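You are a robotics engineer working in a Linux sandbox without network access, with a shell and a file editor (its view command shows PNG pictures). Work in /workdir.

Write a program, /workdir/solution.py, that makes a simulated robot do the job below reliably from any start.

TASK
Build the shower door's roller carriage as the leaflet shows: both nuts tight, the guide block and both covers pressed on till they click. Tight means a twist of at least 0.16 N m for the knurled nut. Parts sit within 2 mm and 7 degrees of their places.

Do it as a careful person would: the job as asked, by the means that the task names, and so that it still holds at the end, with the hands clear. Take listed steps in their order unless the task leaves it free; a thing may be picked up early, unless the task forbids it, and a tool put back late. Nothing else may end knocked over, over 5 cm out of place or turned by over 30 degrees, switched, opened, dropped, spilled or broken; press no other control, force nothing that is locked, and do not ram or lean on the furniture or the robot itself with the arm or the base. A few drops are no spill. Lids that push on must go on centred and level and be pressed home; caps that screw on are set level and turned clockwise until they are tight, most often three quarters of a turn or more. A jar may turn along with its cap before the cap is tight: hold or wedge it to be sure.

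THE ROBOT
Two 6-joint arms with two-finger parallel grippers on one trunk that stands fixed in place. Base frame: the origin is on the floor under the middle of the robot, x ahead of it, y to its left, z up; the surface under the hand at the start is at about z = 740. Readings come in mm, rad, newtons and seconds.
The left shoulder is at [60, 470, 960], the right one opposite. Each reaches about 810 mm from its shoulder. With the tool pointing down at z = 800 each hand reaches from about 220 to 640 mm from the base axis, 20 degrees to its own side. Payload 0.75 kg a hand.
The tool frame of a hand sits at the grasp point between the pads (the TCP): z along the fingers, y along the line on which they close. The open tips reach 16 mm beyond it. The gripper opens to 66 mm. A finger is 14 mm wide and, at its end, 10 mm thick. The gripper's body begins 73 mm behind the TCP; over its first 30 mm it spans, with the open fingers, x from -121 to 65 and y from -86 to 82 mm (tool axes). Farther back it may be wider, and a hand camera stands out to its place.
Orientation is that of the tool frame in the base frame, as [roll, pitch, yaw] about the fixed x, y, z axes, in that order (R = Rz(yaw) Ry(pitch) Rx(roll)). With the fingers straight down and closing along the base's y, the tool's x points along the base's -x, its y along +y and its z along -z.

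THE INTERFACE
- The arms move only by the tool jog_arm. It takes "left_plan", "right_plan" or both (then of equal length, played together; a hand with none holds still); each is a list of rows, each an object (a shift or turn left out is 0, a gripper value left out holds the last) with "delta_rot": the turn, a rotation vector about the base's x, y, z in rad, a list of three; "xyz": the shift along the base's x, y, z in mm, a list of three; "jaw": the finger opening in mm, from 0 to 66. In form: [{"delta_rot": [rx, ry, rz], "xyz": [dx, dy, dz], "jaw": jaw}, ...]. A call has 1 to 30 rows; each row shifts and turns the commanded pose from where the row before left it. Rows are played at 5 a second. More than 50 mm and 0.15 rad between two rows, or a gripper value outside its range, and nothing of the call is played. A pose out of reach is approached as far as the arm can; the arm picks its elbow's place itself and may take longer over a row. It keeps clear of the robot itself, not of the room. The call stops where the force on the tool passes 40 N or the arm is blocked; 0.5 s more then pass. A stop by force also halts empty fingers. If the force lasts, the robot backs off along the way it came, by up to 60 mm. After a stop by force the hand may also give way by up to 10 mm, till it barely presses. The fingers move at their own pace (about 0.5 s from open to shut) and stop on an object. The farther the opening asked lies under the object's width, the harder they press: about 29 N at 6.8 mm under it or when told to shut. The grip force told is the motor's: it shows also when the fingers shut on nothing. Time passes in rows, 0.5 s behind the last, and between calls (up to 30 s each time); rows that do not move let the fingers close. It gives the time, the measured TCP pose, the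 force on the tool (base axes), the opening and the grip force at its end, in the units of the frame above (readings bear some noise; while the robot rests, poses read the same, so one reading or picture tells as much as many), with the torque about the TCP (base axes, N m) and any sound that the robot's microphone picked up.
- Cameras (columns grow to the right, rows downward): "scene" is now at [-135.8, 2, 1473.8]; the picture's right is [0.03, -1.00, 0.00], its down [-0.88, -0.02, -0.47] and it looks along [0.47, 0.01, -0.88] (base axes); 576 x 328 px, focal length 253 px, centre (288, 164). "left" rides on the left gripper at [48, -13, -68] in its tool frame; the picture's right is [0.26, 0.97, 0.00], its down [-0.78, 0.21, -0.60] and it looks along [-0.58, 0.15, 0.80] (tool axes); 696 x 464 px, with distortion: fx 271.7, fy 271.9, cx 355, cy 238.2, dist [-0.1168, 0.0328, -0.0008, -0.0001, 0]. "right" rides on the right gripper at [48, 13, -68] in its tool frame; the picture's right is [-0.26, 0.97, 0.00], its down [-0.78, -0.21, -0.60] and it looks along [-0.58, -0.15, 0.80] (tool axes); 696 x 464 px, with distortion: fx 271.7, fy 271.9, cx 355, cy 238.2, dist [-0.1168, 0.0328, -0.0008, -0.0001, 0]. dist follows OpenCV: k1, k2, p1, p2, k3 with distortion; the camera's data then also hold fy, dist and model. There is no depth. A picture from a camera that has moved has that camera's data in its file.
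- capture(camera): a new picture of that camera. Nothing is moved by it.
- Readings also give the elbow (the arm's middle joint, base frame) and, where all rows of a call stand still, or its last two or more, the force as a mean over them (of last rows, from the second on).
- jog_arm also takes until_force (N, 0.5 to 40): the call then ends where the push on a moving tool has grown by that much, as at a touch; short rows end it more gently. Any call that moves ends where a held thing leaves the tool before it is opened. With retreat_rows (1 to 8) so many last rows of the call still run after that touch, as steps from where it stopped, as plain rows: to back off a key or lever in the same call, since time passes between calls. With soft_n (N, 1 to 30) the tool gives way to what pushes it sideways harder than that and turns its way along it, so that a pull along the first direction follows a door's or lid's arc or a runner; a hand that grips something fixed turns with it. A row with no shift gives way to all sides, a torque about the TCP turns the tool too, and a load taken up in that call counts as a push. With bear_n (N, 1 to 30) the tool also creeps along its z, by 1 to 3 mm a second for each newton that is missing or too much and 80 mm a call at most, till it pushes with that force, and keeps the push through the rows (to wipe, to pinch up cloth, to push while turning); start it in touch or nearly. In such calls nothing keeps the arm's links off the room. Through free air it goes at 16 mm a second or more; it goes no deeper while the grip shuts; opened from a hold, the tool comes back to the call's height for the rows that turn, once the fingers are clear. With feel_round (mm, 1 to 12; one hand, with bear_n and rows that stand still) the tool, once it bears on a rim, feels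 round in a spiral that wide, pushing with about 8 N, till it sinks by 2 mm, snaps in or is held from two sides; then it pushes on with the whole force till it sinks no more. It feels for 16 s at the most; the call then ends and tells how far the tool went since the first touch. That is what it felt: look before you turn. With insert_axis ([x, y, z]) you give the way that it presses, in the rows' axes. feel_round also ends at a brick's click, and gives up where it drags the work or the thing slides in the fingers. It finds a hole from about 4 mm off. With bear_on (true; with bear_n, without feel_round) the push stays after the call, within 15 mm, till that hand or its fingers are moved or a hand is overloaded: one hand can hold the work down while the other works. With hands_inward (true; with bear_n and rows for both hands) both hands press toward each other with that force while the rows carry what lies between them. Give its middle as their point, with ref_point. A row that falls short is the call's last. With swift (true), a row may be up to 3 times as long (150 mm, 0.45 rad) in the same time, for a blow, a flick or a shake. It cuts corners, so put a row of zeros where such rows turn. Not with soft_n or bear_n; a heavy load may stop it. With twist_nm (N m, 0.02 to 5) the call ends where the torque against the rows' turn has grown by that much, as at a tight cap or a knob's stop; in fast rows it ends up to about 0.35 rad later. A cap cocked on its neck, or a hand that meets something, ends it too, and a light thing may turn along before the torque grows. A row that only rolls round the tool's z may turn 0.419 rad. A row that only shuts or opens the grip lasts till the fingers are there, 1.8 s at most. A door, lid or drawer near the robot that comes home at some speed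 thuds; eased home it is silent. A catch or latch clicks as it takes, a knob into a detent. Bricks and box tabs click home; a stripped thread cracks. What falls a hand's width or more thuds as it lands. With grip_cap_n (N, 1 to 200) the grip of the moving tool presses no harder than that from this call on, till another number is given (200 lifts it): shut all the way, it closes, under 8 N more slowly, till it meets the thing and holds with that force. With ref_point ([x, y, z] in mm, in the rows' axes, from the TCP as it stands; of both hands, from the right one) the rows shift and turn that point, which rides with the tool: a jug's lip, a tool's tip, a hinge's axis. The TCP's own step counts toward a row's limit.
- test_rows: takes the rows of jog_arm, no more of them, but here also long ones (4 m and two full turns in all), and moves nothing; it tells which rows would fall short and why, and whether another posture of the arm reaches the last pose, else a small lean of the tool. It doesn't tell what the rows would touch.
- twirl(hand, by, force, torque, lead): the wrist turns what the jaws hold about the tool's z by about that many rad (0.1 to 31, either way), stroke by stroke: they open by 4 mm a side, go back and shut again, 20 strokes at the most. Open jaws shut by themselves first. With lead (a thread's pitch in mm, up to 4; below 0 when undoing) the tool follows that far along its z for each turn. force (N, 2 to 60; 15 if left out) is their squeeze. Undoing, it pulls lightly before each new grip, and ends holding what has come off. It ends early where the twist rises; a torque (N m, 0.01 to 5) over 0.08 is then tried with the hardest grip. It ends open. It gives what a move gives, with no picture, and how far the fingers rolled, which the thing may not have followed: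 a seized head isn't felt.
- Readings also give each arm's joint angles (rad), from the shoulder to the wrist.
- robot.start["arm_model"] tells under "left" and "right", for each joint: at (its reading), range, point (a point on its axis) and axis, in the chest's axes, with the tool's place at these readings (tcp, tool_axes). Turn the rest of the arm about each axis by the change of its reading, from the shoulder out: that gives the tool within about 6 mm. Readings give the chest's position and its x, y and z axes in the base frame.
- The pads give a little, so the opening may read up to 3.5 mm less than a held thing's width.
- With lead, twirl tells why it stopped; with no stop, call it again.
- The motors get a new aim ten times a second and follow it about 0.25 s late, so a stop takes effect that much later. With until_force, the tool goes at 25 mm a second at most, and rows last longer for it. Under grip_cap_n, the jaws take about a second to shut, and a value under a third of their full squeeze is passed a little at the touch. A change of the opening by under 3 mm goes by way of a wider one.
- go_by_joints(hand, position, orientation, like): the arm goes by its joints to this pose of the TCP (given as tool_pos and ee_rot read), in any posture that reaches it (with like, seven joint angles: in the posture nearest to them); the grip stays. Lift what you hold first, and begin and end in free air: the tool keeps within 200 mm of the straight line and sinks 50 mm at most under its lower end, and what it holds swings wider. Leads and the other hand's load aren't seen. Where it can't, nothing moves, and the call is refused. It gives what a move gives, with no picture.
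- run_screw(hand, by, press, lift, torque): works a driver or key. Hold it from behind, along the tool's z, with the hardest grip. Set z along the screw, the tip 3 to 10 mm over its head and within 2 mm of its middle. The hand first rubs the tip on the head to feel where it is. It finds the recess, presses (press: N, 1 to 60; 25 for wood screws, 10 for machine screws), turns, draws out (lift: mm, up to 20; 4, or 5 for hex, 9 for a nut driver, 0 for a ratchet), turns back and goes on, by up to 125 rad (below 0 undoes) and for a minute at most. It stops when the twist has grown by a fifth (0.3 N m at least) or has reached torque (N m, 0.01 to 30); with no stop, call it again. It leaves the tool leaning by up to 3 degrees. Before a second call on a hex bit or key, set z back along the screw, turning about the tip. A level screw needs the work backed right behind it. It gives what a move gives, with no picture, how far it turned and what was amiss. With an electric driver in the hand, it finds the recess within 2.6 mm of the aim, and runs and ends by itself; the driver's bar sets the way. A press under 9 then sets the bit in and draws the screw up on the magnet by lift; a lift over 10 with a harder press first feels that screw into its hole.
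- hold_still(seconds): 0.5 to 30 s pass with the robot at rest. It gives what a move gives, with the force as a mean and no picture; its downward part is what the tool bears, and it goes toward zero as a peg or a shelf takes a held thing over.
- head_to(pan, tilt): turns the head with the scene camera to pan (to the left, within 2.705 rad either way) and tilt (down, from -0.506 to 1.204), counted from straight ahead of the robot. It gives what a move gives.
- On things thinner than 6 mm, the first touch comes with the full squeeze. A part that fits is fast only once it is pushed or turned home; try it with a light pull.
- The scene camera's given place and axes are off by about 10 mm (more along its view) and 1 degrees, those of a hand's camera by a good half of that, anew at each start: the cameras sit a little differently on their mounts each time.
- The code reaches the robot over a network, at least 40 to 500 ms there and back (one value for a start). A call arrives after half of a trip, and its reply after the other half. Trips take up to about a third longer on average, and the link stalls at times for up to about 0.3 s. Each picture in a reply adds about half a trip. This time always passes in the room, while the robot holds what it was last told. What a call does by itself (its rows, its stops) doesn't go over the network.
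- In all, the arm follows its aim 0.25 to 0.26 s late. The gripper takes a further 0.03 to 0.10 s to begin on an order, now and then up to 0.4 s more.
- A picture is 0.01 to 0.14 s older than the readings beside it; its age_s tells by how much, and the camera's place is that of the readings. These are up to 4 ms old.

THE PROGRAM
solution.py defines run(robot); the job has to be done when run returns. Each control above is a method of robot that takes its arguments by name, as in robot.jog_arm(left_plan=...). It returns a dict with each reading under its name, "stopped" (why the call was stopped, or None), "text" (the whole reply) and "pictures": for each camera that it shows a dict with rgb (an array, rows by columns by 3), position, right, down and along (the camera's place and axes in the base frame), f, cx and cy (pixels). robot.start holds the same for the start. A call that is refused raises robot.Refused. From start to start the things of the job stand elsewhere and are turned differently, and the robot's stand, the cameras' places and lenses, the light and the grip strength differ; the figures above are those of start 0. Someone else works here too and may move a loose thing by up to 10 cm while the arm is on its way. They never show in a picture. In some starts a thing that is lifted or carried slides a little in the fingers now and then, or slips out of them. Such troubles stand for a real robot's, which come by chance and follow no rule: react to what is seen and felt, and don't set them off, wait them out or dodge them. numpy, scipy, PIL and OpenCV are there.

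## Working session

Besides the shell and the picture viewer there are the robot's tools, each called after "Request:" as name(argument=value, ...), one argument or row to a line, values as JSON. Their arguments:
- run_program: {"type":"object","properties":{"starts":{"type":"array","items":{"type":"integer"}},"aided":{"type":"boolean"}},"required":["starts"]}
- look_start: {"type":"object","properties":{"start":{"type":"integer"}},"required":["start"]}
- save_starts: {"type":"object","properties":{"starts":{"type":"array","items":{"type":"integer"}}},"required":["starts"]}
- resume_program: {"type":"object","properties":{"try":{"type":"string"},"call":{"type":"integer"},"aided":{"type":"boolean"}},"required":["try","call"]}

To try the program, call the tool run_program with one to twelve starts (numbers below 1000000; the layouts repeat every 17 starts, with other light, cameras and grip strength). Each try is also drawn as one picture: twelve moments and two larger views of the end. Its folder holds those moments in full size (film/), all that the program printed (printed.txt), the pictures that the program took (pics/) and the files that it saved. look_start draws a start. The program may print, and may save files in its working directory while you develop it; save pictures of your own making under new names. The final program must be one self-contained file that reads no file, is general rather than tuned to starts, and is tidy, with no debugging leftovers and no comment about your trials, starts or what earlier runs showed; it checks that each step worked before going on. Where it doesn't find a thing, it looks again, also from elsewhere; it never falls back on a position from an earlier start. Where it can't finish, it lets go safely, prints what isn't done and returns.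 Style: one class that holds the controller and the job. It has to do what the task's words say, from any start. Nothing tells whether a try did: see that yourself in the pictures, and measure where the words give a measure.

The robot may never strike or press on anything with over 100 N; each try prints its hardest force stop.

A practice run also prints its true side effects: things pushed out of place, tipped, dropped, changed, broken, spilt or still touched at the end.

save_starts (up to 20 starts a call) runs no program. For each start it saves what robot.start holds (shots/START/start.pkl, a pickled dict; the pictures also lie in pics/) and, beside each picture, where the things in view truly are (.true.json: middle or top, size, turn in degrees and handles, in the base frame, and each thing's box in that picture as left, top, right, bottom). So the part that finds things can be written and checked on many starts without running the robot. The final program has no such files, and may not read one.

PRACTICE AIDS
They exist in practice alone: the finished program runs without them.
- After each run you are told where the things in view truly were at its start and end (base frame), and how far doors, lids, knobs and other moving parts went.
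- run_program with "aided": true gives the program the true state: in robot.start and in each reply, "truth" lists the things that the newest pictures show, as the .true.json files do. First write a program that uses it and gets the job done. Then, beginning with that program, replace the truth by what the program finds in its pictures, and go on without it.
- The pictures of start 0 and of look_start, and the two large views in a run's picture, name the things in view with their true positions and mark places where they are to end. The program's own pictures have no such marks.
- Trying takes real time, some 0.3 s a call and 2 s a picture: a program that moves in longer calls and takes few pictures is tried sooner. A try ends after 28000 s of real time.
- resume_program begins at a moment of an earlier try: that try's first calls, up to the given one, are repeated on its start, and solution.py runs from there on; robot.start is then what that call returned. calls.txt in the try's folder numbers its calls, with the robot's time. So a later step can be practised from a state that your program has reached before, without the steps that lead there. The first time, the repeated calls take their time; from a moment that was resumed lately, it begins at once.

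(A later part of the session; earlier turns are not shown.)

```bash
cd /workdir; sed -n 1,700p dev/p3_job.py
```

```text
# ---------------------------------------------------------------- the controller and the job

class CarriageBuilder:
    """Drives both arms and builds the carriage. A step that cannot be done raises RuntimeError."""

    def __init__(self, robot):
        self.robot = robot
        self.arms = [SimpleNamespace(hand=hand, mount=drawn_mount(hand), model=np.zeros(15),
                                     sag=SAG.copy(), adrift=True, held=None) for hand in HANDS]
        self.clicked = False
        self.take_readings(robot.start)
        for arm in self.arms:
            arm.command = arm.read
        self.plate = None
        self.plate_way = []
        self.leaflet = pose_of((2 * WORK_AREA[0][1], 0.0, TABLE))
        self.front = None
        self.last_seen = None
        self.dropped = set()
        self.loose = []
        self.fitted = []
        self.sightings = []

    def notify(self, event):
        print(f"At {self.reply['clock']:.0f} s: {event}.")

    # ------------------------------------------------------------ the arms' model

    def take_readings(self, reply):
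        self.reply = reply
        heard = str(reply.get("heard"))
        self.clicked = (self.clicked or "snap" in heard or "click" in heard) and "pop" not in heard
        for arm in self.arms:
            axes = Rotation.from_euler("xyz", reply[f"{arm.hand}_ee_rot"]).as_matrix()
            arm.read = pose_of(reply[f"{arm.hand}_tool_pos"], axes)
            arm.q = inverse(arm.hand, arm.read)
            arm.opening = reply[f"{arm.hand}_width"]
            arm.twist = reply[f"{arm.hand}_moment"][2]

    def tool(self, arm, q=None, model=None):
        """The true pose of the tool at these joint readings."""
        q, model = arm.q if q is None else q, arm.model if model is None else model
        return nudged(forward(arm.hand, q + model[:6]), model[6:9])

    def tip(self, arm):
        """Where the held part's foot is, or else the TCP."""
        return (self.tool(arm) @ arm.held.pose if arm.held else self.tool(arm))[:3, 3]

    def camera(self, arm, q, model=None):
        model = arm.model if model is None else model
        return self.tool(arm, q, model) @ nudged(np.eye(4), model[9:]) @ arm.mount

    def joints(self, arm, pose):
        """The joint readings at which the tool truly has this pose."""
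        return inverse(arm.hand, nudged(pose, -arm.model[6:9])) - arm.model[:6]

    def reaches(self, arm, pose):
        q = self.joints(arm, pose)
        stretch = np.linalg.norm(wrist_of(arm.hand, nudged(pose, -arm.model[6:9])))
        return (240.0 < stretch < REACH - 3.0 and q[1] < 1.15 and q[2] > 0.4 and abs(q[3]) < 1.2
                and 0.3 < q[4] < 2.1 and abs(q[5]) < 2.8)

    def within_reach(self, arm, pose):
        """The pose, drawn level towards the shoulder as far as the arm needs."""
        wrist = wrist_of(arm.hand, nudged(pose, -arm.model[6:9]))
        out = np.hypot(*wrist[:2])
        room = np.clip(out, 200.0, np.sqrt(REACH ** 2 - wrist[2] ** 2))
        return nudged(pose, np.r_[wrist[:2] * (room / out - 1), 0.0])

    def outward(self, arm, pose):
        return heading(pose[:3, 3] - SHOULDER[arm.hand])

    def load(self, arm, force):
        """What the joints' commands must gain for the tool to push down with this force."""
        return force * jacobian(arm.hand, arm.q + arm.model[:6])[2] * -1e-3 / STIFFNESS

    # ------------------------------------------------------------ moving

    def commanded(self, arm):
        return inverse(arm.hand, arm.command)

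    def play(self, arm, commands, jaw=None, rest=3, most_turn=0.145):
        """Sends the arm through these commanded joint angles and lets it rest for some rows.

        Tells whether it was stopped on the way.
        """
        rows = []
        for command in commands + commands[-1:] * rest:
            pose = forward(arm.hand, command)
            step = difference(pose, arm.command)
            count = int(max(np.linalg.norm(step[:3]) / 48.0, np.linalg.norm(step[3:]) / most_turn)) + 1
            rows += [{"xyz": list(step[:3] / count), "delta_rot": list(step[3:] / count)}] * count
            arm.command = pose
        if jaw is not None:
            rows = [dict(row, jaw=float(np.clip(jaw, 0.0, OPEN))) for row in rows]
        for first in range(0, len(rows), 30):
            self.take_readings(self.robot.jog_arm(**{f"{arm.hand}_plan": rows[first:first + 30]}))
            if self.reply["stopped"] or "out of reach" in self.reply["text"]:
                self.notify(self.reply["stopped"] or f"the {arm.hand} arm fell short")
                arm.command, arm.adrift = arm.read, True
                self.anchor(arm)
                return True
        return False

    def anchor(self, arm):
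        """Sets the command to where the arm is, if it is not known exactly."""
        if arm.adrift:
            pose, angles = arm.read, self.reply[f"{arm.hand}_joint angles"]
            try:
                self.take_readings(self.robot.go_by_joints(
                    hand=arm.hand, position=list(pose[:3, 3]), like=angles,
                    orientation=list(Rotation.from_matrix(pose[:3, :3]).as_euler("xyz"))))
            except self.robot.Refused:
                return
            arm.command, arm.adrift = pose, False

    def follow(self, arm, poses, jaw=None, pace=40.0, free=True):
        """Moves the tool along straight lines, leading each joint by what its friction takes.

        Tells whether it was stopped on the way.
        """
        command, at, commands = self.commanded(arm), arm.q, []
        start, origin = self.tool(arm), arm.q
        run = np.zeros(6)
        for pose in poses:
            goal = self.joints(arm, pose)
            step = difference(pose, start)
            count = int(max(np.linalg.norm(step[:3]) / pace, np.abs(goal - origin).max() / 0.12,
                            np.linalg.norm(step[3:]) / 0.12)) + 1
            for share in np.arange(1, count + 1) / count:
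                axes = self.tool(arm, origin + share * (goal - origin))[:3, :3]
                q = self.joints(arm, pose_of(start[:3, 3] + share * step[:3], axes))
                moving = np.abs(q - at) > JOINT_STEP
                if not commands:
                    commands.append(np.where(moving, self.edge_of_slip(arm, q > at), command))
                run = np.where(moving, np.where(run * (q - at) > 0, run, 0.0) + q - at, run)
                command = np.where(moving, q + arm.sag + np.sign(q - at) * FRICTION, command)
                at = np.where(moving, q, at)
                commands.append(command)
            start, origin = pose, goal
        stopped = self.play(arm, commands, jaw)
        if free and not stopped:
            arm.sag += 0.5 * np.where(np.abs(run) > 0.015, np.clip(at - arm.q, -0.03, 0.03), 0.0)
        return stopped

    def edge_of_slip(self, arm, rising):
        """The commands at which the joints are just about to turn up or down."""
        command, rest = self.commanded(arm), arm.q + arm.sag
        return np.where(rising, np.maximum(command, rest + 0.75 * FRICTION),
                        np.minimum(command, rest - 0.75 * FRICTION))

    def ease(self, arm, points, force=0.0):
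        """Moves the tip through these nearby points by the shoulder and the wrist alone,
        and then pushes down."""
        used = [1, 3, 4]
        slope = jacobian(arm.hand, arm.q + arm.model[:6])
        slope = slope[:3] + np.cross(slope[3:].T, self.tip(arm) - self.tool(arm)[:3, 3]).T
        at, lead, commands = arm.q, np.zeros(6), []
        for point in points:
            q = arm.q.copy()
            q[used] += np.linalg.solve(slope[:, used], point - self.tip(arm))
            moving = np.abs(q - at) > JOINT_STEP
            lead, at = np.where(moving, np.sign(q - at) * FRICTION, lead), np.where(moving, q, at)
            commands.append(at + arm.sag + lead)
        if force:
            commands += [commands[-1] + self.load(arm, share * force) for share in (0.0, 0.33, 0.67, 1.0)]
        self.play(arm, commands)
        if not force:
            arm.sag += 0.3 * np.clip(at - arm.q, -0.008, 0.008)

    def settle(self, arm, point, sideways, upright):
        """Corrects until the tip is this near to the point, sideways and in height."""
        for _ in range(4):
            off = self.tip(arm) - point
            if np.hypot(*off[:2]) < sideways and abs(off[2]) < upright:
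                return
            self.ease(arm, [point + off[2] * UP if abs(off[2]) < upright else point])

    def press(self, arm, tool, force):
        """Pushes down with this force towards a tool pose just below."""
        lead = np.clip(self.load(arm, 1.0) * STIFFNESS / 0.1, -1.0, 1.0) * FRICTION
        start, end = self.commanded(arm), self.joints(arm, tool) + arm.sag + lead + self.load(arm, force)
        count = int(np.abs(end - start).max() / 0.012) + 1
        self.play(arm, [start + (end - start) * share for share in np.arange(1, count + 1) / count])

    def roll(self, arm, angles, pace):
        """Turns the last joint through these angles, counted from where it is commanded."""
        command = self.commanded(arm)
        self.play(arm, [command + angle * np.eye(6)[5] for angle in angles], rest=2, most_turn=pace)

    def set_jaw(self, arm, opening):
        self.play(arm, [self.commanded(arm)], opening, rest=2)

    def travel(self, arm, pose, height, jaw=None):
        """Goes up to this height of the TCP, across, and down to the pose."""
        for other in self.arms:
            if other is not arm:
                self.park(other)
        self.anchor(arm)
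        for _ in range(3):
            here, held = self.tool(arm), arm.held
            if min(here[0, 3], pose[0, 3]) < SLAB_FRONT + 65.0:
                height = max(height, SLAB_TOP + 36.0)
            way = [self.within_reach(arm, raised(end, height - end[2, 3]))
                   for end in (here, pose) if end[2, 3] < height - 3.0]
            stopped = self.follow(arm, way + [self.within_reach(arm, pose)], jaw, 20.0 if held else 40.0)
            if not stopped or distance(self.tool(arm), pose) < 25.0 or held and not self.holds(arm):
                return
            height += 25.0

    def park(self, arm):
        rest = pose_of((340.0, np.sign(SHOULDER[arm.hand][1]) * 420.0, 1000.0), pointing_down(0.0))
        for _ in range(3):
            here = self.tool(arm)
            if distance(here, rest) < 40.0 and here[2, 3] > 960.0:
                return
            self.anchor(arm)
            self.follow(arm, [self.within_reach(arm, raised(here, max(0.0, 880.0 - here[2, 3]))), rest])

    # ------------------------------------------------------------ seeing

    def look(self, arm, measure=False):
        """A view by this hand's camera; it can also measure how a held part sits in the fingers."""
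        picture = self.robot.capture(camera=arm.hand)["pictures"][arm.hand]
        view = SimpleNamespace(
            arm=arm, q=arm.q, opening=arm.opening, image=np.float32(picture["rgb"]), dist=picture["dist"],
            focal=np.array([picture["f"], picture["fy"]]), centre=np.array([picture["cx"], picture["cy"]]))
        self.prepare(view)
        if measure:
            self.measure_held(view)
        if arm.held:
            mask_cylinder(view, self.tool(arm) @ arm.held.pose, extent(arm.held.kind) + 1.5,
                          PARTS[arm.held.kind].height)
        return view

    def prepare(self, view):
        """Gives a view its pose, masks the fingers in it and evens out its brightness."""
        view.pose = view.arm.mount
        view.free = np.pad(np.ones(np.array(view.image.shape[:2]) - 6, np.float32), 3)
        for hull in FINGER_HULLS:
            for side in (-1, 1):
                mask_out(view, finger_points(hull, view.opening, side))
        view.pose = self.camera(view.arm, view.q)
        wood = wood_colour(view)
        view.image, view.wood = view.image * (150.0 / wood.mean()), wood * (150.0 / wood.mean())
        return view

    def measure_mount(self, arm, views):
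        """Finds where the camera truly sits on the hand from the fingers' edges."""
        doubt = np.array([6.0, 6.0, 6.0, 0.008, 0.008, 0.008])
        bare = [SimpleNamespace(**{**vars(view), "pose": arm.mount, "free": np.ones_like(view.free)})
                for view in views]
        steps = np.arange(-18.0, 18.1, 1.5)
        shifts = grid(steps, steps, steps).reshape(-1, 3)
        scores = sum(shift_scores(view, finger_outline(view.opening), np.eye(4), shifts, True)
                     for view in bare)
        start = pose_of(shifts[scores.argmax()])
        information, pull = np.diag(doubt ** -2.0), np.zeros(6)
        for view in bare:
            fit = fit_outline(view, lambda eye: finger_outline(view.opening), np.eye(4), doubt,
                              (6, 4, 2, 2), start, rising=True)
            if fit.match > 0.5:
                information += fit.information
                pull += fit.information @ difference(fit.pose, np.eye(4))
        arm.mount = np.linalg.inv(nudged(np.eye(4), np.linalg.solve(information, pull))) @ arm.mount

    def measure_held(self, view):
        """Finds the held part in the fingers: as it was gripped, shifted sideways, or slid along them."""
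        held, tool = view.arm.held, self.tool(view.arm, view.q)
        local = SimpleNamespace(**{**vars(view), "pose": np.linalg.inv(tool) @ view.pose})
        outline, guess = part_outline(held.kind), held.pose
        shifts = grid(np.arange(-4.0, 4.1, 0.5), [-0.5, 0.0, 0.5], np.arange(-3.0, 8.1, 0.5)).reshape(-1, 3)
        scores = shift_scores(local, outline(apply(np.linalg.inv(guess), local.pose[:3, 3])), guess, shifts)
        shifted = nudged(guess, shifts[np.argmax(scores * (1 - 0.01 * np.linalg.norm(shifts, axis=1)))])
        ways = ((0.1, (3, 2, 1.5), guess), (0.1, (4, 3, 2, 2), shifted), (2.0, (4, 3, 2, 2), shifted))
        fit = steadiest(fit_outline(local, outline, guess, (2.0, 0.5, slide, 0.005, 0.005, 0.02), spans, start)
                        for slide, spans, start in ways)
        if fit.match > 0.4:
            held.pose = fit.pose
        return fit

    def view_of(self, arm, target, yaw, lean, away):
        """Goes where the camera sees the target above the fingertips, and looks.

        The yaw is counted from the way the arm reaches out.
        """
        axes = pointing_down(self.outward(arm, target) + yaw, lean)
        for more in np.arange(0.0, 90.0, 10.0):
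            seen = apply(pose_of(rotation=axes) @ arm.mount, (away + more) * np.array([0.0, -0.34, 0.94]))
            pose = pose_of(target[:3, 3] - seen, axes)
            if off_slab(apply(pose, hand_points(OPEN))) > 20.0:
                break
        back = max(0.0, 20.0 - self.off_leaflet(apply(pose, hand_points(OPEN))).min())
        self.travel(arm, nudged(pose, -back * self.leaflet[:3, 0]), 850.0, None if arm.held else OPEN)
        return self.look(arm)

    def sweep(self, arm, spots, yaw=0.0, height=930.0):
< truncated lines 300-433 >
...      self.forget(fit.pose)
            self.loose.append(SimpleNamespace(kind=fit.kind, place=None, pose=fit.pose, evidence=STUDIED))
        elif fit.match < 0.2:
            self.forget(spot)

    def forget(self, spot):
        self.loose = [part for part in self.loose if distance(part.pose, spot) > 18.0]

    def search_parts(self, kind, count):
        """Looks round until so many loose parts of this kind are known, upright or not.

        Once a part of this kind has been dropped, one that seems upright may be upside down.
        """
        views, spots, tried = self.search_views(), iter(()), []
        while True:
            for part in self.found([kind]):
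                if kind in self.dropped and part.evidence < STUDIED:
                    part.evidence += STUDIED
                    self.identify(part.pose, kind)
            if len(self.found(postures(kind) + leanings(kind))) >= count:
                return
            spot = next(spots, None)
            if spot is None:
                view = next(views, None)
                if view is None:
                    raise RuntimeError(f"a {kind} was not found")
                self.note_parts(view)
                spots = self.strays(view, kind)
            elif sum(distance(spot, other) < 20.0 for other in tried) < 2:
                tried.append(spot)
                self.identify(spot, kind)

    # ------------------------------------------------------------ calibration and survey

    def add_sighting(self, view, fit, thing):
        """Keeps a fit, in the camera's own axes, for the calibration."""
        information = fit.information.copy()
        if thing.kind != "plate":
            information[3:], information[:, 3:] = 0.0, 0.0
        ray = fit.pose[:3, 3] - view.pose[:3, 3]
        floor = np.diag([0.7, 0.7, 0.7, 0.018, 0.018, 0.004] if thing.kind == "plate" else [0.3] * 6) ** 2
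        floor[:3, :3] += np.outer(ray, ray) * (0.003 if thing.kind == "plate" else 0.02) ** 2
        information = information @ np.linalg.inv(np.eye(6) + floor @ information)
        axes = np.kron(np.eye(2), view.pose[:3, :3])
        self.sightings.append(SimpleNamespace(
            arm=view.arm, q=view.q, thing=thing, pose=np.linalg.inv(view.pose) @ fit.pose,
            information=axes.T @ information @ axes))

    def calibrate(self):
        """Fits both arms' models and the things' places to all sightings."""
        things = list({id(seen.thing): seen.thing for seen in self.sightings}.values())
        column = {id(arm): 15 * i for i, arm in enumerate(self.arms)}
        column.update({id(thing): 30 + 3 * i for i, thing in enumerate(things)})
        prior = np.r_[MODEL_DOUBT, MODEL_DOUBT, np.tile((100.0, 100.0, 1.0), len(things))] ** -2.0
        for scale in (40.0, 15.0, 6.0, 3.0, 3.0, 3.0):
            normal = np.diag(prior)
            pull = -prior * np.r_[self.arms[0].model, self.arms[1].model, np.zeros(3 * len(things))]
            for seen in self.sightings:
                arm, first = seen.arm, column[id(seen.thing)]
                camera = self.camera(arm, seen.q)
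                pose = camera @ seen.pose
                slope = np.zeros((6, len(prior)))
                for i, step in enumerate(1e-3 * np.diag(MODEL_DOUBT)):
                    moved = self.camera(arm, seen.q, arm.model + step) @ seen.pose
                    slope[:, column[id(arm)] + i] = difference(moved, pose) / step[i]
                slope[(0, 1, 5), (first, first + 1, first + 2)] = -1.0
                miss = difference(seen.thing.pose, pose)
                miss[5] = wrap(miss[5], np.pi)
                axes = np.kron(np.eye(2), camera[:3, :3])
                weight = axes @ seen.information @ axes.T
                seen.miss = np.sqrt(abs(miss @ weight @ miss))
                weight /= 1 + (seen.miss / scale) ** 2
                normal += slope.T @ weight @ slope
                pull += slope.T @ weight @ miss
            step = np.linalg.solve(normal, pull)
            for arm in self.arms:
                arm.model = arm.model + step[column[id(arm)]:][:15]
            for thing in things:
                x, y, yaw = step[column[id(thing)]:][:3]
                thing.pose = nudged(thing.pose, (x, y, 0.0, 0.0, 0.0, yaw))

    def study_plate(self, arm):
        """Looks at the plate from several sides, which shows how the arm's readings are off."""
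        views, count = [], 0
        for yaw, lean, away in ((-1.7, 0.0, 220.0), (-0.9, 0.0, 190.0), (-0.3, -0.25, 200.0),
                                (0.3, 0.25, 200.0), (0.9, 0.0, 190.0), (1.7, 0.0, 220.0),
                                (0.5, 0.0, 260.0), (-0.5, 0.1, 260.0)):
            views.append(self.view_of(arm, self.plate.pose, yaw, lean, away))
            fit = self.search_plate(views[-1], rough=True)
            if fit and distance(fit.pose, self.plate.pose) < 70.0:
                self.plate.votes += fit.sure * np.sign(fit.pose[:3, 0] @ self.plate.pose[:3, 0])
                self.add_sighting(views[-1], fit, self.plate)
                self.calibrate()
                count += 1
            if count >= 5 and len(views) >= 6:
                break
        return views

    def survey(self):
        """Calibrates the cameras and the arms, and finds the plate and the parts."""
        views = []
        for arm in self.arms:
            own = list(self.sweep(arm, SURVEY))
            self.measure_mount(arm, own)
            views += [self.prepare(view) for view in own]
        fits = [fit for fit in (self.search_plate(view, rough=True) for view in views) if fit]
        if not fits:
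            fits = islice(filter(None, (self.search_plate(view, rough=True) for view in self.search_views())), 1)
        fit = max(fits, key=lambda fit: fit.seen * fit.match, default=None)
        if fit is None:
            raise RuntimeError("the plate was not found")
        self.plate = SimpleNamespace(kind="plate", pose=level(fit.pose), votes=0.0)
        near_views = [view for arm in self.arms[::-1] for view in self.study_plate(arm)]
        if self.plate.votes < 0:
            self.plate.pose = self.plate.pose @ pose_of(rotation=rot_z(np.pi))
        for view in views + near_views:
            view.pose = self.camera(view.arm, view.q)
        self.leaflet = find_leaflet(views)
        self.map_parts(views, near_views)
        nearest = min([*apply(self.plate.pose, POSTS)[:, 0]]
                      + [part.pose[0, 3] for part in self.loose if part.evidence > 0.5])
        self.front = max(nearest - 30.0, SLAB_FRONT + 60.0)

    def map_parts(self, views, near_views):
        """Finds the parts in the views, and calibrates on them too."""
        for view in views:
            for fit, part in self.note_parts(view):
                self.add_sighting(view, fit, part)
        self.calibrate()
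        for reach in (8.0, 3.2):
            self.sightings = [seen for seen in self.sightings if seen.thing is self.plate]
            for view in views + near_views:
                view.pose = self.camera(view.arm, view.q)
                for part in self.found():
                    if distance(part.pose, view.pose) < 260.0:
                        fit = fit_part(view, part.kind, part.pose, reach, sink=3.0)
                        if fit.seen > 0.7 and fit.match > 0.55 and looks_like(view, part.kind, fit.pose):
                            self.add_sighting(view, fit, part)
            self.calibrate()

    # ------------------------------------------------------------ planning

    def on_plate(self, place, height):
        return self.plate.pose @ pose_of((*place, height))

    def off_plate(self, points, plate=None):
        """How far these points lie outside the plate, seen from above."""
        local = apply(np.linalg.inv(self.plate.pose if plate is None else plate), points)
        return (np.abs(local[..., :2]) - PLATE_HALF).max(-1)

    def off_leaflet(self, points):
        """How far these points lie before, beside or above the leaflet."""
        behind, along, height = np.moveaxis(apply(np.linalg.inv(self.leaflet), points), -1, 0)
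        before = height * np.sin(LEAFLET_LEAN) - behind * np.cos(LEAFLET_LEAN)
        return np.max([before, np.abs(along) - LEAFLET_HALF - 10.0, height - LEAFLET_TOP], axis=0)

    def in_the_open(self, spot, margin):
        """Whether a part can stand at this spot, between the slab and the leaflet."""
        return min(spot[0, 3] - SLAB_FRONT + 5.0, self.off_leaflet(spot[:3, 3]) - 10.0) > margin

    def open_places(self, kind):
        done = [part.place for part in self.fitted if part.kind == kind and part.home]
        return [place for place in places_for(kind) if place not in done]

    def obstacles(self, ignore=None, evidence=FOUND):
        """What stands on the table besides this part, as rows of x, y, radius and top height."""
        posts = [(place, 5.0, AXLE_TOP) for place in AXLES] + [(PEG, 6.0, PEG_TOP)]
        posts += [(part.place, extent(part.kind), part.foot + PARTS[part.kind].height) for part in self.fitted]
        rows = [(*self.on_plate(place, 0.0)[:2, 3], radius, top) for place, radius, top in posts
                if ignore is None or place != ignore.place]
        rows += [(*part.pose[:2, 3], extent(part.kind), PARTS[part.kind].height)
                 for part in self.found() if part is not ignore and part.evidence > evidence]
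        return np.array(rows)

    def clearance(self, points, obstacles):
        """The least gap between these points and the obstacles, the plate, the slab or the leaflet."""
        height = points[:, 2] - TABLE
        beside = np.linalg.norm(points[:, None, :2] - obstacles[:, :2], axis=-1) - obstacles[:, 2]
        return min(np.maximum(beside, height[:, None] - obstacles[:, 3]).min(), off_slab(points),
                   np.maximum(self.off_plate(points), height - PLATE_TOP + 6.0).min(),
                   self.off_leaflet(points).min() - 10.0)

    def room(self, spots, part):
        """How much room is left around a part that is put at these spots."""
        obstacles = self.obstacles(part)
        beside = np.linalg.norm(spots[:, None, :2] - obstacles[:, :2], axis=-1) - obstacles[:, 2]
        gaps = [beside.min(1), self.off_plate(spots), self.off_leaflet(spots) - 30.0]
        gaps += [self.off_plate(spots, plate) - 10.0 for plate in self.plate_way]
        return np.min(gaps, axis=0) - extent(part.kind)

    def rate_grasp(self, arm, part, yaw, lean, obstacles):
        """How well the hand gets at a part in this way; None if the arm does not reach."""
        tool = grasp_pose(part.kind, part.pose, yaw, lean)
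        if not self.reaches(arm, tool):
            return None
        points = apply(tool, hand_points(gap_for(part.kind)))
        gap = min(self.clearance(points, obstacles), apply(tool, BODY)[:, 2].min() - TABLE - 5.0)
        score = -0.8 * abs(wrap(yaw - self.outward(arm, part.pose)))
        if part.place and part.kind != "plate":
            if not self.reaches(arm, grasp_pose(part.kind, self.lookout(part.kind, part.place, yaw), yaw, lean)):
                return None
            score += 2.0 * abs(np.sin(yaw - heading(self.plate.pose[:, 0])))
            score += 0.3 * min(0.0, off_slab(points - 25.0 * UP) - 5.0)
        else:
            gap = min(gap, self.clearance(apply(drawn_back(tool, 30.0), hand_points(OPEN)), obstacles))
        score += min(gap, 5.0) + 0.3 * min(gap, 14.0)
        return SimpleNamespace(arm=arm, part=part, yaw=yaw, lean=lean, gap=gap, score=score)

    def best_grasp(self, arm, part, lean=0.0):
        """The best way in which this hand gets at a part, or None."""
        sides, obstacles = PARTS[part.kind].sides, self.obstacles(part)
        yaws = (heading(part.pose[:, 0]) + np.arange(sides) * 2 * np.pi / sides if sides
                else self.outward(arm, part.pose) + np.arange(-11, 12) * np.pi / 12)
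        for skews in ((0.0,), (-0.25, 0.25), (-0.5, 0.5))[:3 if sides and not part.place else 1]:
            grasps = (self.rate_grasp(arm, part, yaw + skew, lean, obstacles) for yaw in yaws for skew in skews)
            grasp = best(grasp for grasp in grasps if grasp and grasp.gap > 0.5)
            if grasp:
                grasp.score -= 10.0 * abs(skews[0])
                return grasp
        return None

    def plan_put_down(self, arm, part, lean, takers, ignore=None):
        """How this hand sets a part down at a free spot that one of the takers reaches upright."""
        spots = grid(np.arange(self.front + 35.0, 530.0, 12.0), np.arange(-300.0, 301.0, 12.0), [TABLE]).reshape(-1, 3)
        out = {each.hand: np.linalg.norm(spots[:, :2] - SHOULDER[each.hand][:2], axis=1) for each in self.arms}
        lying = PARTS[part.kind].sides == 2
        reach = REACH - (70.0 if lying else 15.0)
        room, spare = self.room(spots, ignore or part), reach - np.min([out[each.hand] for each in takers], axis=0)
        usable = (room > 15.0) & (spare > 0.0) & (out[arm.hand] < REACH - 12.0 + 185.0 * abs(np.sin(lean)))
        merit = (0.2 * np.minimum(room, 45.0) + 0.05 * np.minimum(spare, 30.0)
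                 - 0.008 * np.linalg.norm(spots - part.pose[:3, 3], axis=1))
        puts = []
        for index in sorted(np.flatnonzero(usable), key=lambda i: -merit[i])[:160:4]:
            yaw = self.outward(arm, pose_of(spots[index])) + (np.pi / 2 if lying else 2.5 * (lean < 0))
            there = SimpleNamespace(kind=part.kind, place=None, pose=pose_of(spots[index], rot_z(yaw)))
            put = self.best_grasp(arm, there, lean)
            if put:
                put.score += merit[index]
                puts.append(put)
            if len(puts) == 3:
                break
        return best(puts)

    def plan_relay(self, part, takers):
        """How to bring a part within the upright reach of one of the takers, or None."""
        plans = []
        for arm in self.arms:
            for lean in LEANS:
                grasp = self.best_grasp(arm, part, lean)
                put = grasp and self.plan_put_down(arm, part, lean, takers)
                if put:
                    score = grasp.score + put.score - 12.0 * abs(lean)
                    plans.append(SimpleNamespace(grasp=grasp, put=put, score=score))
        return best(plans)

    def plan_turn_over(self, part, posture):
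        """How to give a part the next posture by leaning the hand from one side to the other, or None.

        What the hand's turn lacks of a quarter turn, the part tips by itself when let go.
        """
        there, plans = SimpleNamespace(kind=posture, place=None, pose=part.pose), []
        for arm, lean in product(self.arms, LEANS):
            end = min(LEANS) if lean > 0.0 else max(LEANS)
            lack = np.pi / 2 - abs(end - lean)
            if lack > (0.45 if posture in STEPS else 0.2):
                continue
            if PARTS[part.kind].sides == 2:
                yaws = heading(part.pose[:, 0]) + np.pi * np.array([lean > 0.0, lean < 0.0])
```

```bash
cd /workdir; sed -n 298,436p dev/p3_job.py
```

```text
    def sweep(self, arm, spots, yaw=0.0, height=930.0):
        """Views of this arm's half of the table."""
        side = np.sign(SHOULDER[arm.hand][1])
        for i, (x, y, lean) in enumerate(spots):
            pose = pose_of((x, side * y, height), pointing_down(side * yaw, lean))
            self.travel(arm, pose, min(height, 880.0), jaw=(OPEN, 25.0, OPEN)[min(i, 2)])
            yield self.look(arm)

    def nearest_arm(self, pose):
        return min(self.arms, key=lambda arm: distance(pose_of(SHOULDER[arm.hand]), pose))

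    def plate_outline(self, rough=False):
        fitted = [(part.kind, part.place, part.foot) for part in self.fitted]
        return plate_outline(fitted, peg=not rough and not fitted)

    def fit_plate(self, view, guess, rough=False):
        """The plate near the guess, or None. Rough allows for a poor model of the arm."""
        doubt = (10.0, 10.0, 10.0, 0.06, 0.06, 0.1) if rough else (3.0, 3.0, 0.7, 0.003, 0.003, 0.05)
        fit = fit_outline(view, self.plate_outline(rough), guess, doubt, (8, 6, 4, 2.5, 2, 2))
        return fit if fit.seen > (0.3 if rough else 0.12) and fit.match > 0.42 else None

    def spot_plate(self, view, axle=None):
        """Measures the plate near its known place, or turned about an axle; gives its pose as seen, or None."""
        known = self.plate.pose
        turned = [known @ pose_of(rotation=rot_z(yaw)) for yaw in np.arange(-4, 5) * 0.025]
        guesses = [known, best_shift([view], self.plate_outline(), turned, 9.6)]
        if axle:
            pivot = pose_of((*axle, 0.0))
            turned = [guesses[1] @ pivot @ pose_of(rotation=rot_z(yaw)) @ np.linalg.inv(pivot)
                      for yaw in np.arange(-70, 10) * 0.02]
            guesses.append(best_shift([view], self.plate_outline(), turned, 1.6))
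        fits = [fit for fit in (self.fit_plate(view, guess) for guess in guesses) if fit]
        if not fits:
            return None
        pose = max(fits, key=lambda fit: fit.match).pose
        self.plate.pose = level(pose)
        return pose

    def search_plate(self, view, rough):
        """The plate anywhere in the view, turned the way in which its peg shows best."""
        mark = part_outline("block") if self.fitted else peg_outline
        spot = pose_of((*PEG, PLATE_TOP)) if self.fitted else np.eye(4)
        for guess in find_plate(view):
            ways = [guess, guess @ pose_of(rotation=rot_z(np.pi))]
            fits = [fit for fit in (self.fit_plate(view, way, rough) for way in ways) if fit]
            if fits:
                fit = max(fits, key=lambda fit: fit.match)
                ways = [fit.pose, fit.pose @ pose_of(rotation=rot_z(np.pi))]
                matches = [fit_outline(view, mark, way @ spot, [0.3] * 3 + [0.001] * 3, (1.5,)).match
                           for way in ways]
                fit.pose, fit.sure = ways[np.argmax(matches)], abs(matches[0] - matches[1])
                return fit
        return None

    def recover_plate(self, arm):
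        """Looks round for the plate when it is not where it was."""
        for yaw, away in ((0.0, 240.0), (0.9, 240.0), (-0.9, 240.0), (0.4, 300.0), (-0.4, 300.0), (1.7, 200.0)):
            view = self.view_of(arm, self.plate.pose, yaw, 0.0, away)
            fit = self.search_plate(view, rough=False)
            if fit and fit.seen > 0.5 and fit.sure > 0.15:
                self.plate.pose = level(fit.pose)
                return
            if self.spot_plate(view) is not None:
                return
        raise RuntimeError("the plate was not found again")

    def spot_part(self, view, part, reach):
        """Measures a part near its known place; tells whether it is there."""
        if part.kind == "plate":
            found = self.spot_plate(view) is not None
            part.pose = self.on_plate(part.place, 0.0)
            return found
        fit = steadiest(fit_part(view, part.kind, part.pose, reach, sink) for sink in (0.03, 1.0))
        if fit.seen < 0.45 or fit.match < 0.36:
            return False
        part.pose = level(fit.pose, fit.pose[2, 3])
        return bool(part.place) or part.kind not in STEPS or fit.match > 0.75 or looks_like(view, part.kind, fit.pose)

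    def note_parts(self, view):
        """Adds the parts that show in a view to the list of loose parts; gives (fit, part) pairs."""
        noted = []
        for fit in find_parts(view):
            if min(self.off_plate(fit.pose[:3, 3]), self.off_leaflet(fit.pose[:3, 3])) < 12.0:
                continue
            part = next((part for part in self.loose
                         if part.kind == fit.kind and distance(part.pose, fit.pose) < 25.0), None)
            if part is None:
                part = SimpleNamespace(kind=fit.kind, place=None, evidence=0.0)
                self.loose.append(part)
            if part.evidence == 0.0:
                part.pose = level(fit.pose)
            away = np.linalg.norm(fit.pose[:3, 3] - view.pose[:3, 3])
            part.evidence += (fit.match - 0.4) * min(1.25, 250.0 / away)
            noted.append((fit, part))
        return noted

    def found(self, kinds=PARTS):
        """The loose parts of these kinds that have been seen well, the surest first."""
        parts = sorted((part for part in self.loose if part.evidence > FOUND), key=lambda part: -part.evidence)
        return [part for i, part in enumerate(parts) if part.kind in kinds
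                and all(distance(part.pose, surer.pose) > 18.0 for surer in parts[:i])]

    def search_views(self):
        """Views around where a part was last seen, and then of the whole table from several sides."""
        if self.last_seen is not None:
            near, self.last_seen = self.last_seen, None
            for yaw, away in ((0.0, 230.0), (1.0, 230.0), (-1.0, 230.0), (2.0, 200.0), (-2.0, 200.0)):
                yield self.view_of(self.nearest_arm(near), near, yaw, 0.0, away)
        for yaw, height in ((-0.7, 900.0), (0.6, 900.0), (-1.5, 880.0)):
            for arm in self.arms:
                yield from self.sweep(arm, SURVEY, yaw, height)

    def floors(self, spot):
        """This spot on the table, or on the plate, or near the plate's rim on both."""
        off = self.off_plate(spot[:3, 3])
        return [level(spot, TABLE + height) for height, there in ((0.0, off > -10.0), (PLATE_TOP, off < 15.0)) if there]

    def strays(self, view, kind):
        """The spots in a view, apart from the known things, where a part of this kind may rest in any posture."""
        for spot in find_things(without(view, self.obstacles(evidence=2.5 * FOUND), 3.0), self.plate.pose):
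            if self.in_the_open(spot, -12.0):
                fit = best(fit_postures([view], postures(kind), self.floors(spot)))
                if fit.match > 0.42 and self.in_the_open(fit.pose, 0.0):
                    yield level(pose_of(fit.pose[:3, 3]))

    def identify(self, spot, kind):
        """Looks at a spot from three sides, and lists the part of this kind, or other, that rests there."""
        views = [self.view_of(self.nearest_arm(spot), spot, yaw, 0.0, 170.0) for yaw in (-1.7, 0.0, 1.7)]
        views = [without(view, self.obstacles(evidence=np.inf), 1.0) for view in views]
        fits = list(fit_postures(views, sorted({*postures(kind), *STEPS}), self.floors(spot)))
        if 0.28 < best(fits).match < 0.65:
            fits += [fit for fit in fit_leanings(views, kind, spot) if fit.match > 0.55]
        fit = max(fits, key=lambda fit: fit.score + 40.0 * (upright_kind(fit.kind) == kind))
        if fit.score > 22.0:
            self.forget(fit.pose)
            self.loose.append(SimpleNamespace(kind=fit.kind, place=None, pose=fit.pose, evidence=STUDIED))
        elif fit.match < 0.2:
            self.forget(spot)
```

```bash
cd /workdir; sed -n 700,1010p dev/p3_job.py
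```

```text
                yaws = heading(part.pose[:, 0]) + np.pi * np.array([lean > 0.0, lean < 0.0])
                grasp = best(self.rate_grasp(arm, part, yaw, lean, self.obstacles(part))
                             for yaw in yaws[:1 + (posture in REVERSIBLE)])
            else:
                grasp = self.best_grasp(arm, part, lean)
            put = grasp and grasp.gap > 0.5 and self.plan_put_down(arm, there, end, self.arms, part)
            if put:
                plans.append(SimpleNamespace(grasp=grasp, put=put, lack=lack,
                                             score=grasp.score + put.score - 40.0 * lack ** 2))
        return best(plans)

    def plan_righting(self, part):
        """How to turn a toppled part towards upright, or else bring it where that can be done."""
        ways = postures(upright_kind(part.kind))
        plan = part.kind in ways and self.plan_turn_over(part, ways[ways.index(part.kind) - 1])
        plan = plan or self.plan_relay(part, self.arms)
        if plan is None:
            raise RuntimeError(f"no hand gets at the {part.kind}")
        return plan

    def plan_step(self, kind):
        """Which part of a kind to take next and where to put it: on the plate, or else nearer to it."""
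        places = self.open_places(kind)
        parts = self.found([kind])[:len(places)]
        plans, takers = [], []
        for place in places:
            there = SimpleNamespace(kind=kind, place=place, pose=self.on_plate(place, PARTS[kind].seat))
            puts = [put for put in (self.best_grasp(arm, there) for arm in self.arms) if put]
            takers += [put.arm for put in puts]
            for put in puts:
                plans += [SimpleNamespace(grasp=grasp, put=put, score=grasp.score + put.score - 8.0 * len(puts))
                          for grasp in (self.best_grasp(put.arm, part) for part in parts) if grasp]
        if takers and not plans:
            plans = [self.plan_relay(part, takers) for part in parts]
        if best(plans) is None:
            raise RuntimeError(f"no hand can bring a {kind} to its place")
        return best(plans)

    # ------------------------------------------------------------ picking up and putting down

    def holds(self, arm):
        return arm.held is not None and -5.0 < arm.opening - 2 * PARTS[arm.held.kind].radius < 2.5

    def shut_on(self, arm, part, tool):
        """Brings the open fingers to this pose around a part and shuts them; tells whether they hold it."""
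        self.settle(arm, tool[:3, 3], 1.5, min(PARTS[part.kind].tips, 2.2))
        self.set_jaw(arm, 2 * PARTS[part.kind].radius - 10.0)
        arm.held = SimpleNamespace(kind=part.kind, pose=between_pads(np.linalg.inv(self.tool(arm)) @ part.pose))
        return self.holds(arm)

    def take(self, grasp):
        """Goes to a part, measures it from close by and grips it; tells whether the hand holds it."""
        arm, part, shape = grasp.arm, grasp.part, PARTS[grasp.part.kind]
        planned = heading(part.pose[:, 0])

        def tool_at(height):
            yaw = grasp.yaw + wrap(heading(part.pose[:, 0]) - planned) * bool(shape.sides)
            return drawn_back(grasp_pose(part.kind, part.pose, yaw, grasp.lean), height)

        above = shape.height - shape.tips
        clear = AXLE_TOP + TABLE - part.pose[2, 3] + 12.0 if part.place else above + 24.0
        self.travel(arm, tool_at(clear), CRUISE, OPEN)
        view = self.look(arm)
        if not self.spot_part(view, part, 8.8):
            self.notify(f"a {part.kind} is not where it was")
            part.evidence, self.last_seen = 0.0, part.pose
            return False
        self.note_parts(view)
        checked = self.rate_grasp(arm, part, grasp.yaw, grasp.lean, self.obstacles(part))
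        if checked and checked.gap < -1.0:
            return False
        self.follow(arm, [tool_at(above + 6.0)], gap_for(part.kind), pace=12.0)
        self.settle(arm, tool_at(above + 6.0)[:3, 3], 2.5, 5.0)
        self.follow(arm, [tool_at(0.5)], pace=6.0)
        self.spot_part(self.look(arm), part, 3.2)
        if self.shut_on(arm, part, tool_at(0.0)):
            return True
        self.let_go(arm, part.kind)
        return False

    def let_go(self, arm, kind, rise=40.0):
        """Stops pushing, opens the fingers and lifts them clear."""
        if arm.held and not self.holds(arm):
            self.notify(f"the {kind} is not in the {arm.hand} hand")
        arm.held = None
        self.play(arm, [arm.q + arm.sag], rest=1)
        self.set_jaw(arm, gap_for(kind))
        if rise:
            self.follow(arm, [self.within_reach(arm, drawn_back(self.tool(arm), rise))], pace=12.0)

    def carrying(self, arm, pose, yaw):
        """The tool's pose, turned to about this yaw, that puts the held part at this pose."""
        grip, sides = np.linalg.inv(arm.held.pose), PARTS[arm.held.kind].sides
        spin = yaw + np.pi / 2 - heading((pose @ grip)[:, 1])
        if sides:
            spin -= wrap(spin, 2 * np.pi / sides)
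        return pose @ pose_of(rotation=rot_z(spin)) @ grip

    def carry(self, arm, pose, yaw):
        """Carries the held part to this pose, just high enough to clear what lies between.

        Tells whether the hand still holds it.
        """
        way = np.linspace(self.tip(arm), pose[:3, 3], 40)
        height = AXLE_TOP + 4.0 if self.off_plate(way).min() < 50.0 else PARTS["block"].height
        ends = self.tool(arm), self.carrying(arm, pose, yaw)
        hang = max(ends[0][2, 3] - way[0, 2], ends[1][2, 3] - pose[2, 3])
        height = max(height + hang, AXLE_TOP + 4.0 - min((BODY @ end[2, :3]).min() for end in ends))
        self.travel(arm, ends[1], TABLE + height + 12.0)
        return self.holds(arm)

    def pick(self, grasp):
        """Takes a loose part and lifts it; tells whether the hand holds it."""
        if not self.take(grasp):
            return False
        arm = grasp.arm
        self.forget(grasp.part.pose)
        self.follow(arm, [self.within_reach(arm, drawn_back(self.tool(arm), 30.0))], pace=12.0)
        return self.holds(arm)

    def put_down(self, put):
        """Sets the held part down on the table, unless the spot turns out to be taken.

        A part that was found leaning tips when it is let go, and has to be looked at again.
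        """
        arm, part = put.arm, put.part
        if not self.carry(arm, raised(part.pose, 40.0), put.yaw):
            return
        self.note_parts(self.look(arm))
        if self.room(part.pose[None, :3, 3], part)[0] < 8.0:
            return
        self.follow(arm, [self.carrying(arm, raised(part.pose, 6.0), put.yaw)], pace=12.0)
        self.follow(arm, [self.carrying(arm, raised(part.pose, -2.5), put.yaw)], pace=4.0, free=False)
        if self.holds(arm):
            part.pose, part.evidence = level(self.tool(arm) @ arm.held.pose), 1.0
            self.let_go(arm, part.kind)
            if part.kind in leanings(upright_kind(part.kind)):
                self.note_loss(part.kind, part.pose)
            else:
                self.loose.append(part)

    def turn_over(self, plan):
        """Takes the held part as having the posture that it gets when the hand leans the other way."""
        held, old, new = plan.put.arm.held, PARTS[plan.grasp.part.kind], PARTS[plan.put.part.kind]
        axes = pointing_down(np.pi * (plan.grasp.lean > 0.0), plan.put.lean).T
        middle = pose_of(apply(held.pose, old.height / 2 * UP), axes)
        drop = (new.height * np.cos(plan.lack) + old.height * np.sin(plan.lack)) / 2
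        held.kind, held.pose = plan.put.part.kind, middle @ pose_of(-drop * UP)

    def empty_hand(self, arm, lean=0.0):
        """Sets down what the hand still holds, or notes where it lost it."""
        for _ in range(3):
            if self.holds(arm):
                part = SimpleNamespace(kind=arm.held.kind, place=None, pose=level(pose_of(self.tip(arm))))
                put = self.plan_put_down(arm, part, lean, self.arms)
                if put:
                    self.put_down(put)
        if arm.held:
            self.note_loss(arm.held.kind, level(pose_of(self.tip(arm))))
            self.let_go(arm, arm.held.kind)

    def note_loss(self, kind, spot):
        self.notify(f"a {upright_kind(kind)} has to be looked for")
        self.last_seen = spot
        self.dropped.add(upright_kind(kind))

    # ------------------------------------------------------------ moving the plate

    def overreach(self, plate):
        """By how much the worst post on a plate at this pose is too far from both arms, or too near the robot."""
        posts = apply(plate, POSTS)[:, :2]
        out = [np.linalg.norm(posts - SHOULDER[hand][:2], axis=1) for hand in HANDS]
        return max(np.min(out, axis=0).max() - (REACH - 9.0), self.front - posts[:, 0].min())

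    def plan_slide(self):
        """The easiest move of the plate that brings it within reach, with the parts in its way; or None."""
        parts, slides = self.found(), []
        middles = np.array([part.pose[:3, 3] for part in parts]).reshape(-1, 3)
        radii = np.array([extent(part.kind) for part in parts])
        steps, shares = np.arange(-100.0, 101.0, 5.0), (0.33, 0.67, 1.0)
        for move in grid(steps, steps, [0.0], [0.0], [0.0], np.arange(-3, 4) * 0.08).reshape(-1, 6):
            if self.overreach(nudged(self.plate.pose, move)) < -12.0:
                way = [nudged(self.plate.pose, share * move) for share in shares]
                room = np.min([self.off_plate(middles, pose) - 18.0 * share for pose, share in zip(way, shares)], 0)
                blocking = [part for part, tight in zip(parts, room < radii) if tight]
                effort = np.linalg.norm(move * (1, 1, 0, 0, 0, 120)) + 100.0 * len(blocking)
                slides.append(SimpleNamespace(way=way, blocking=blocking, score=-effort))
        return best(slides)

    def plate_grasp(self):
        """The best way in which a hand gets at the plate, or None."""
        grasps = []
        for x, arm, lean in product((-72.0, -26.0, 0.0, 26.0, 72.0), self.arms, LEANS[:6]):
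            part = SimpleNamespace(kind="plate", place=(x, 0.0), pose=self.on_plate((x, 0.0), 0.0))
            grasps.append(self.best_grasp(arm, part, lean))
            if grasps[-1]:
                grasps[-1].score -= 8.0 * lean + 0.03 * abs(x)
        return best(grasps)

    def bring_plate_near(self):
        """Slides the plate a little if the arms cannot work at one of its posts; clears its way first."""
        for _ in range(6):
            slide = self.overreach(self.plate.pose) > 0.0 and self.plan_slide()
            grasp = slide and self.plate_grasp()
            if not grasp:
                break
            self.plate_way = slide.way
            if slide.blocking:
                plan = best(self.plan_relay(part, self.arms) for part in slide.blocking)
                if plan:
                    self.carry_out(plan)
                continue
            move = slide.way[-1] @ np.linalg.inv(self.plate.pose)
            if self.take(grasp):
                self.drag(grasp.arm, move)
            if self.spot_plate(self.view_of(grasp.arm, self.plate.pose, 0.0, 0.0, 200.0)) is None:
                self.recover_plate(grasp.arm)
        self.plate_way = []

    def drag(self, arm, move):
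        """Moves the gripped plate over the table by this much and lets it go."""
        start = self.tool(arm)
        step = difference(raised(move @ start, 1.0), start)
        count = int(np.linalg.norm(step[:3]) / 8.0) + 1
        for share in np.minimum(np.arange(1, count + 4) / count, 1.0):
            miss = self.joints(arm, nudged(start, share * step)) - arm.q
            command = self.commanded(arm)
            if self.play(arm, [command + miss * part for part in (0.33, 0.67, 1.0)], rest=2):
                break
        moved = self.tool(arm) @ np.linalg.inv(start)
        self.plate.pose = level(moved @ self.plate.pose)
        self.let_go(arm, "plate", AXLE_TOP + 14.0)

    # ------------------------------------------------------------ fitting

    def lookout(self, kind, place, yaw):
        """Where a held part leaves its place on the plate in the camera's view."""
        ahead = rot_z(yaw)[:, 0] * (14.0 + 0.9 * PARTS[kind].radius)
        return nudged(self.on_plate(place, AXLE_TOP + 22.0), ahead)

    def find_place(self, arm, place, yaw):
        """Looks past the held part at the plate; gives the pose of the place under it, or None."""
        if not self.carry(arm, self.lookout(arm.held.kind, place, yaw), yaw):
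            return None
        known = self.plate.pose
        seen = self.spot_plate(self.look(arm, measure=True))
        if seen is None:
            self.recover_plate(arm)
            return None
        target = seen @ pose_of((*place, 0.0))
        return level(target, target[2, 3]) if distance(known, seen) < 15.0 else None

    def wiggle(self, arm):
        angle = PARTS[arm.held.kind].wiggle
        if angle:
            self.roll(arm, [angle, -angle, 0.0], 0.14)

    def enter(self, arm, mouth, pecks):
        """Pecks at the top of a post until the held part slips onto it; tells whether it did.

        Each miss makes the spots around it less likely, and the next peck goes to the likeliest.
        """
        steps = np.arange(-5.0, 5.01, 0.25)
        spots = grid(steps, steps, [0.0])[:, :, 0]
        odds = (1 + ((spots @ self.tool(arm)[:3, :2] / (1.2, 0.9)) ** 2).sum(-1) / 4) ** -3.0
        for _ in range(pecks):
            aim = mouth + spots[np.unravel_index(cv2.GaussianBlur(odds, (0, 0), 3.0).argmax(), odds.shape)]
            for _ in range(3):
                off = self.tip(arm) - aim
                if off[2] > 2.0 and np.hypot(*off[:2]) < 0.9:
                    break
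                self.ease(arm, [np.r_[self.tip(arm)[:2], aim[2] + 3.5], aim + 4.0 * UP])
            self.ease(arm, [aim + 3.0 * UP, aim + UP, aim - 0.5 * UP], force=4.0)
            off = self.tip(arm) - mouth
            if off[2] > -4.0 and self.holds(arm):
                self.wiggle(arm)
            if self.tip(arm)[2] < mouth[2] - 4.0 or self.clicked or not self.holds(arm):
                return self.holds(arm)
            away = np.linalg.norm(spots[..., :2] - off[:2], axis=-1)
            odds *= 1.0 - 0.85 / (1.0 + np.exp((away - 1.2) / 0.3))
        return False

    def lower(self, arm, target, yaw, foot):
        """Slides the held part down its post to about this height; tells whether it got there."""
        stalls = 0
        while self.holds(arm) and stalls < 5:
            height = self.tip(arm)[2] - target[2, 3]
            if height < foot + 4.0:
                return True
            self.press(arm, self.carrying(arm, raised(target, max(height - 9.0, foot)), yaw), 2.0 + stalls)
            if self.tip(arm)[2] - target[2, 3] > height - 2.0 and self.holds(arm):
                stalls += 1
                self.wiggle(arm)
        return False

    def push_home(self, arm, target, yaw):
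        """Pushes the held part onto its seat, harder and harder if it has to click."""
        kind = arm.held.kind
        seated = self.carrying(arm, raised(target, PARTS[kind].seat), yaw)
        for force in (4.0, 6.0, 8.0, 10.0, 13.0) if kind in SNAPPING else (2.0, 4.0):
            self.press(arm, seated, force)
            height = self.tip(arm)[2] - target[2, 3]
            if self.clicked if kind in SNAPPING else height < PARTS[kind].seat + 1.0:
                return True
            if not self.holds(arm):
                return False
            self.wiggle(arm)
        return self.clicked if kind in SNAPPING else height < PARTS[kind].seat + 3.0

    def turn_nut(self, arm, nut, angle, pace):
        """Turns the held nut on, and keeps track of its height."""
```

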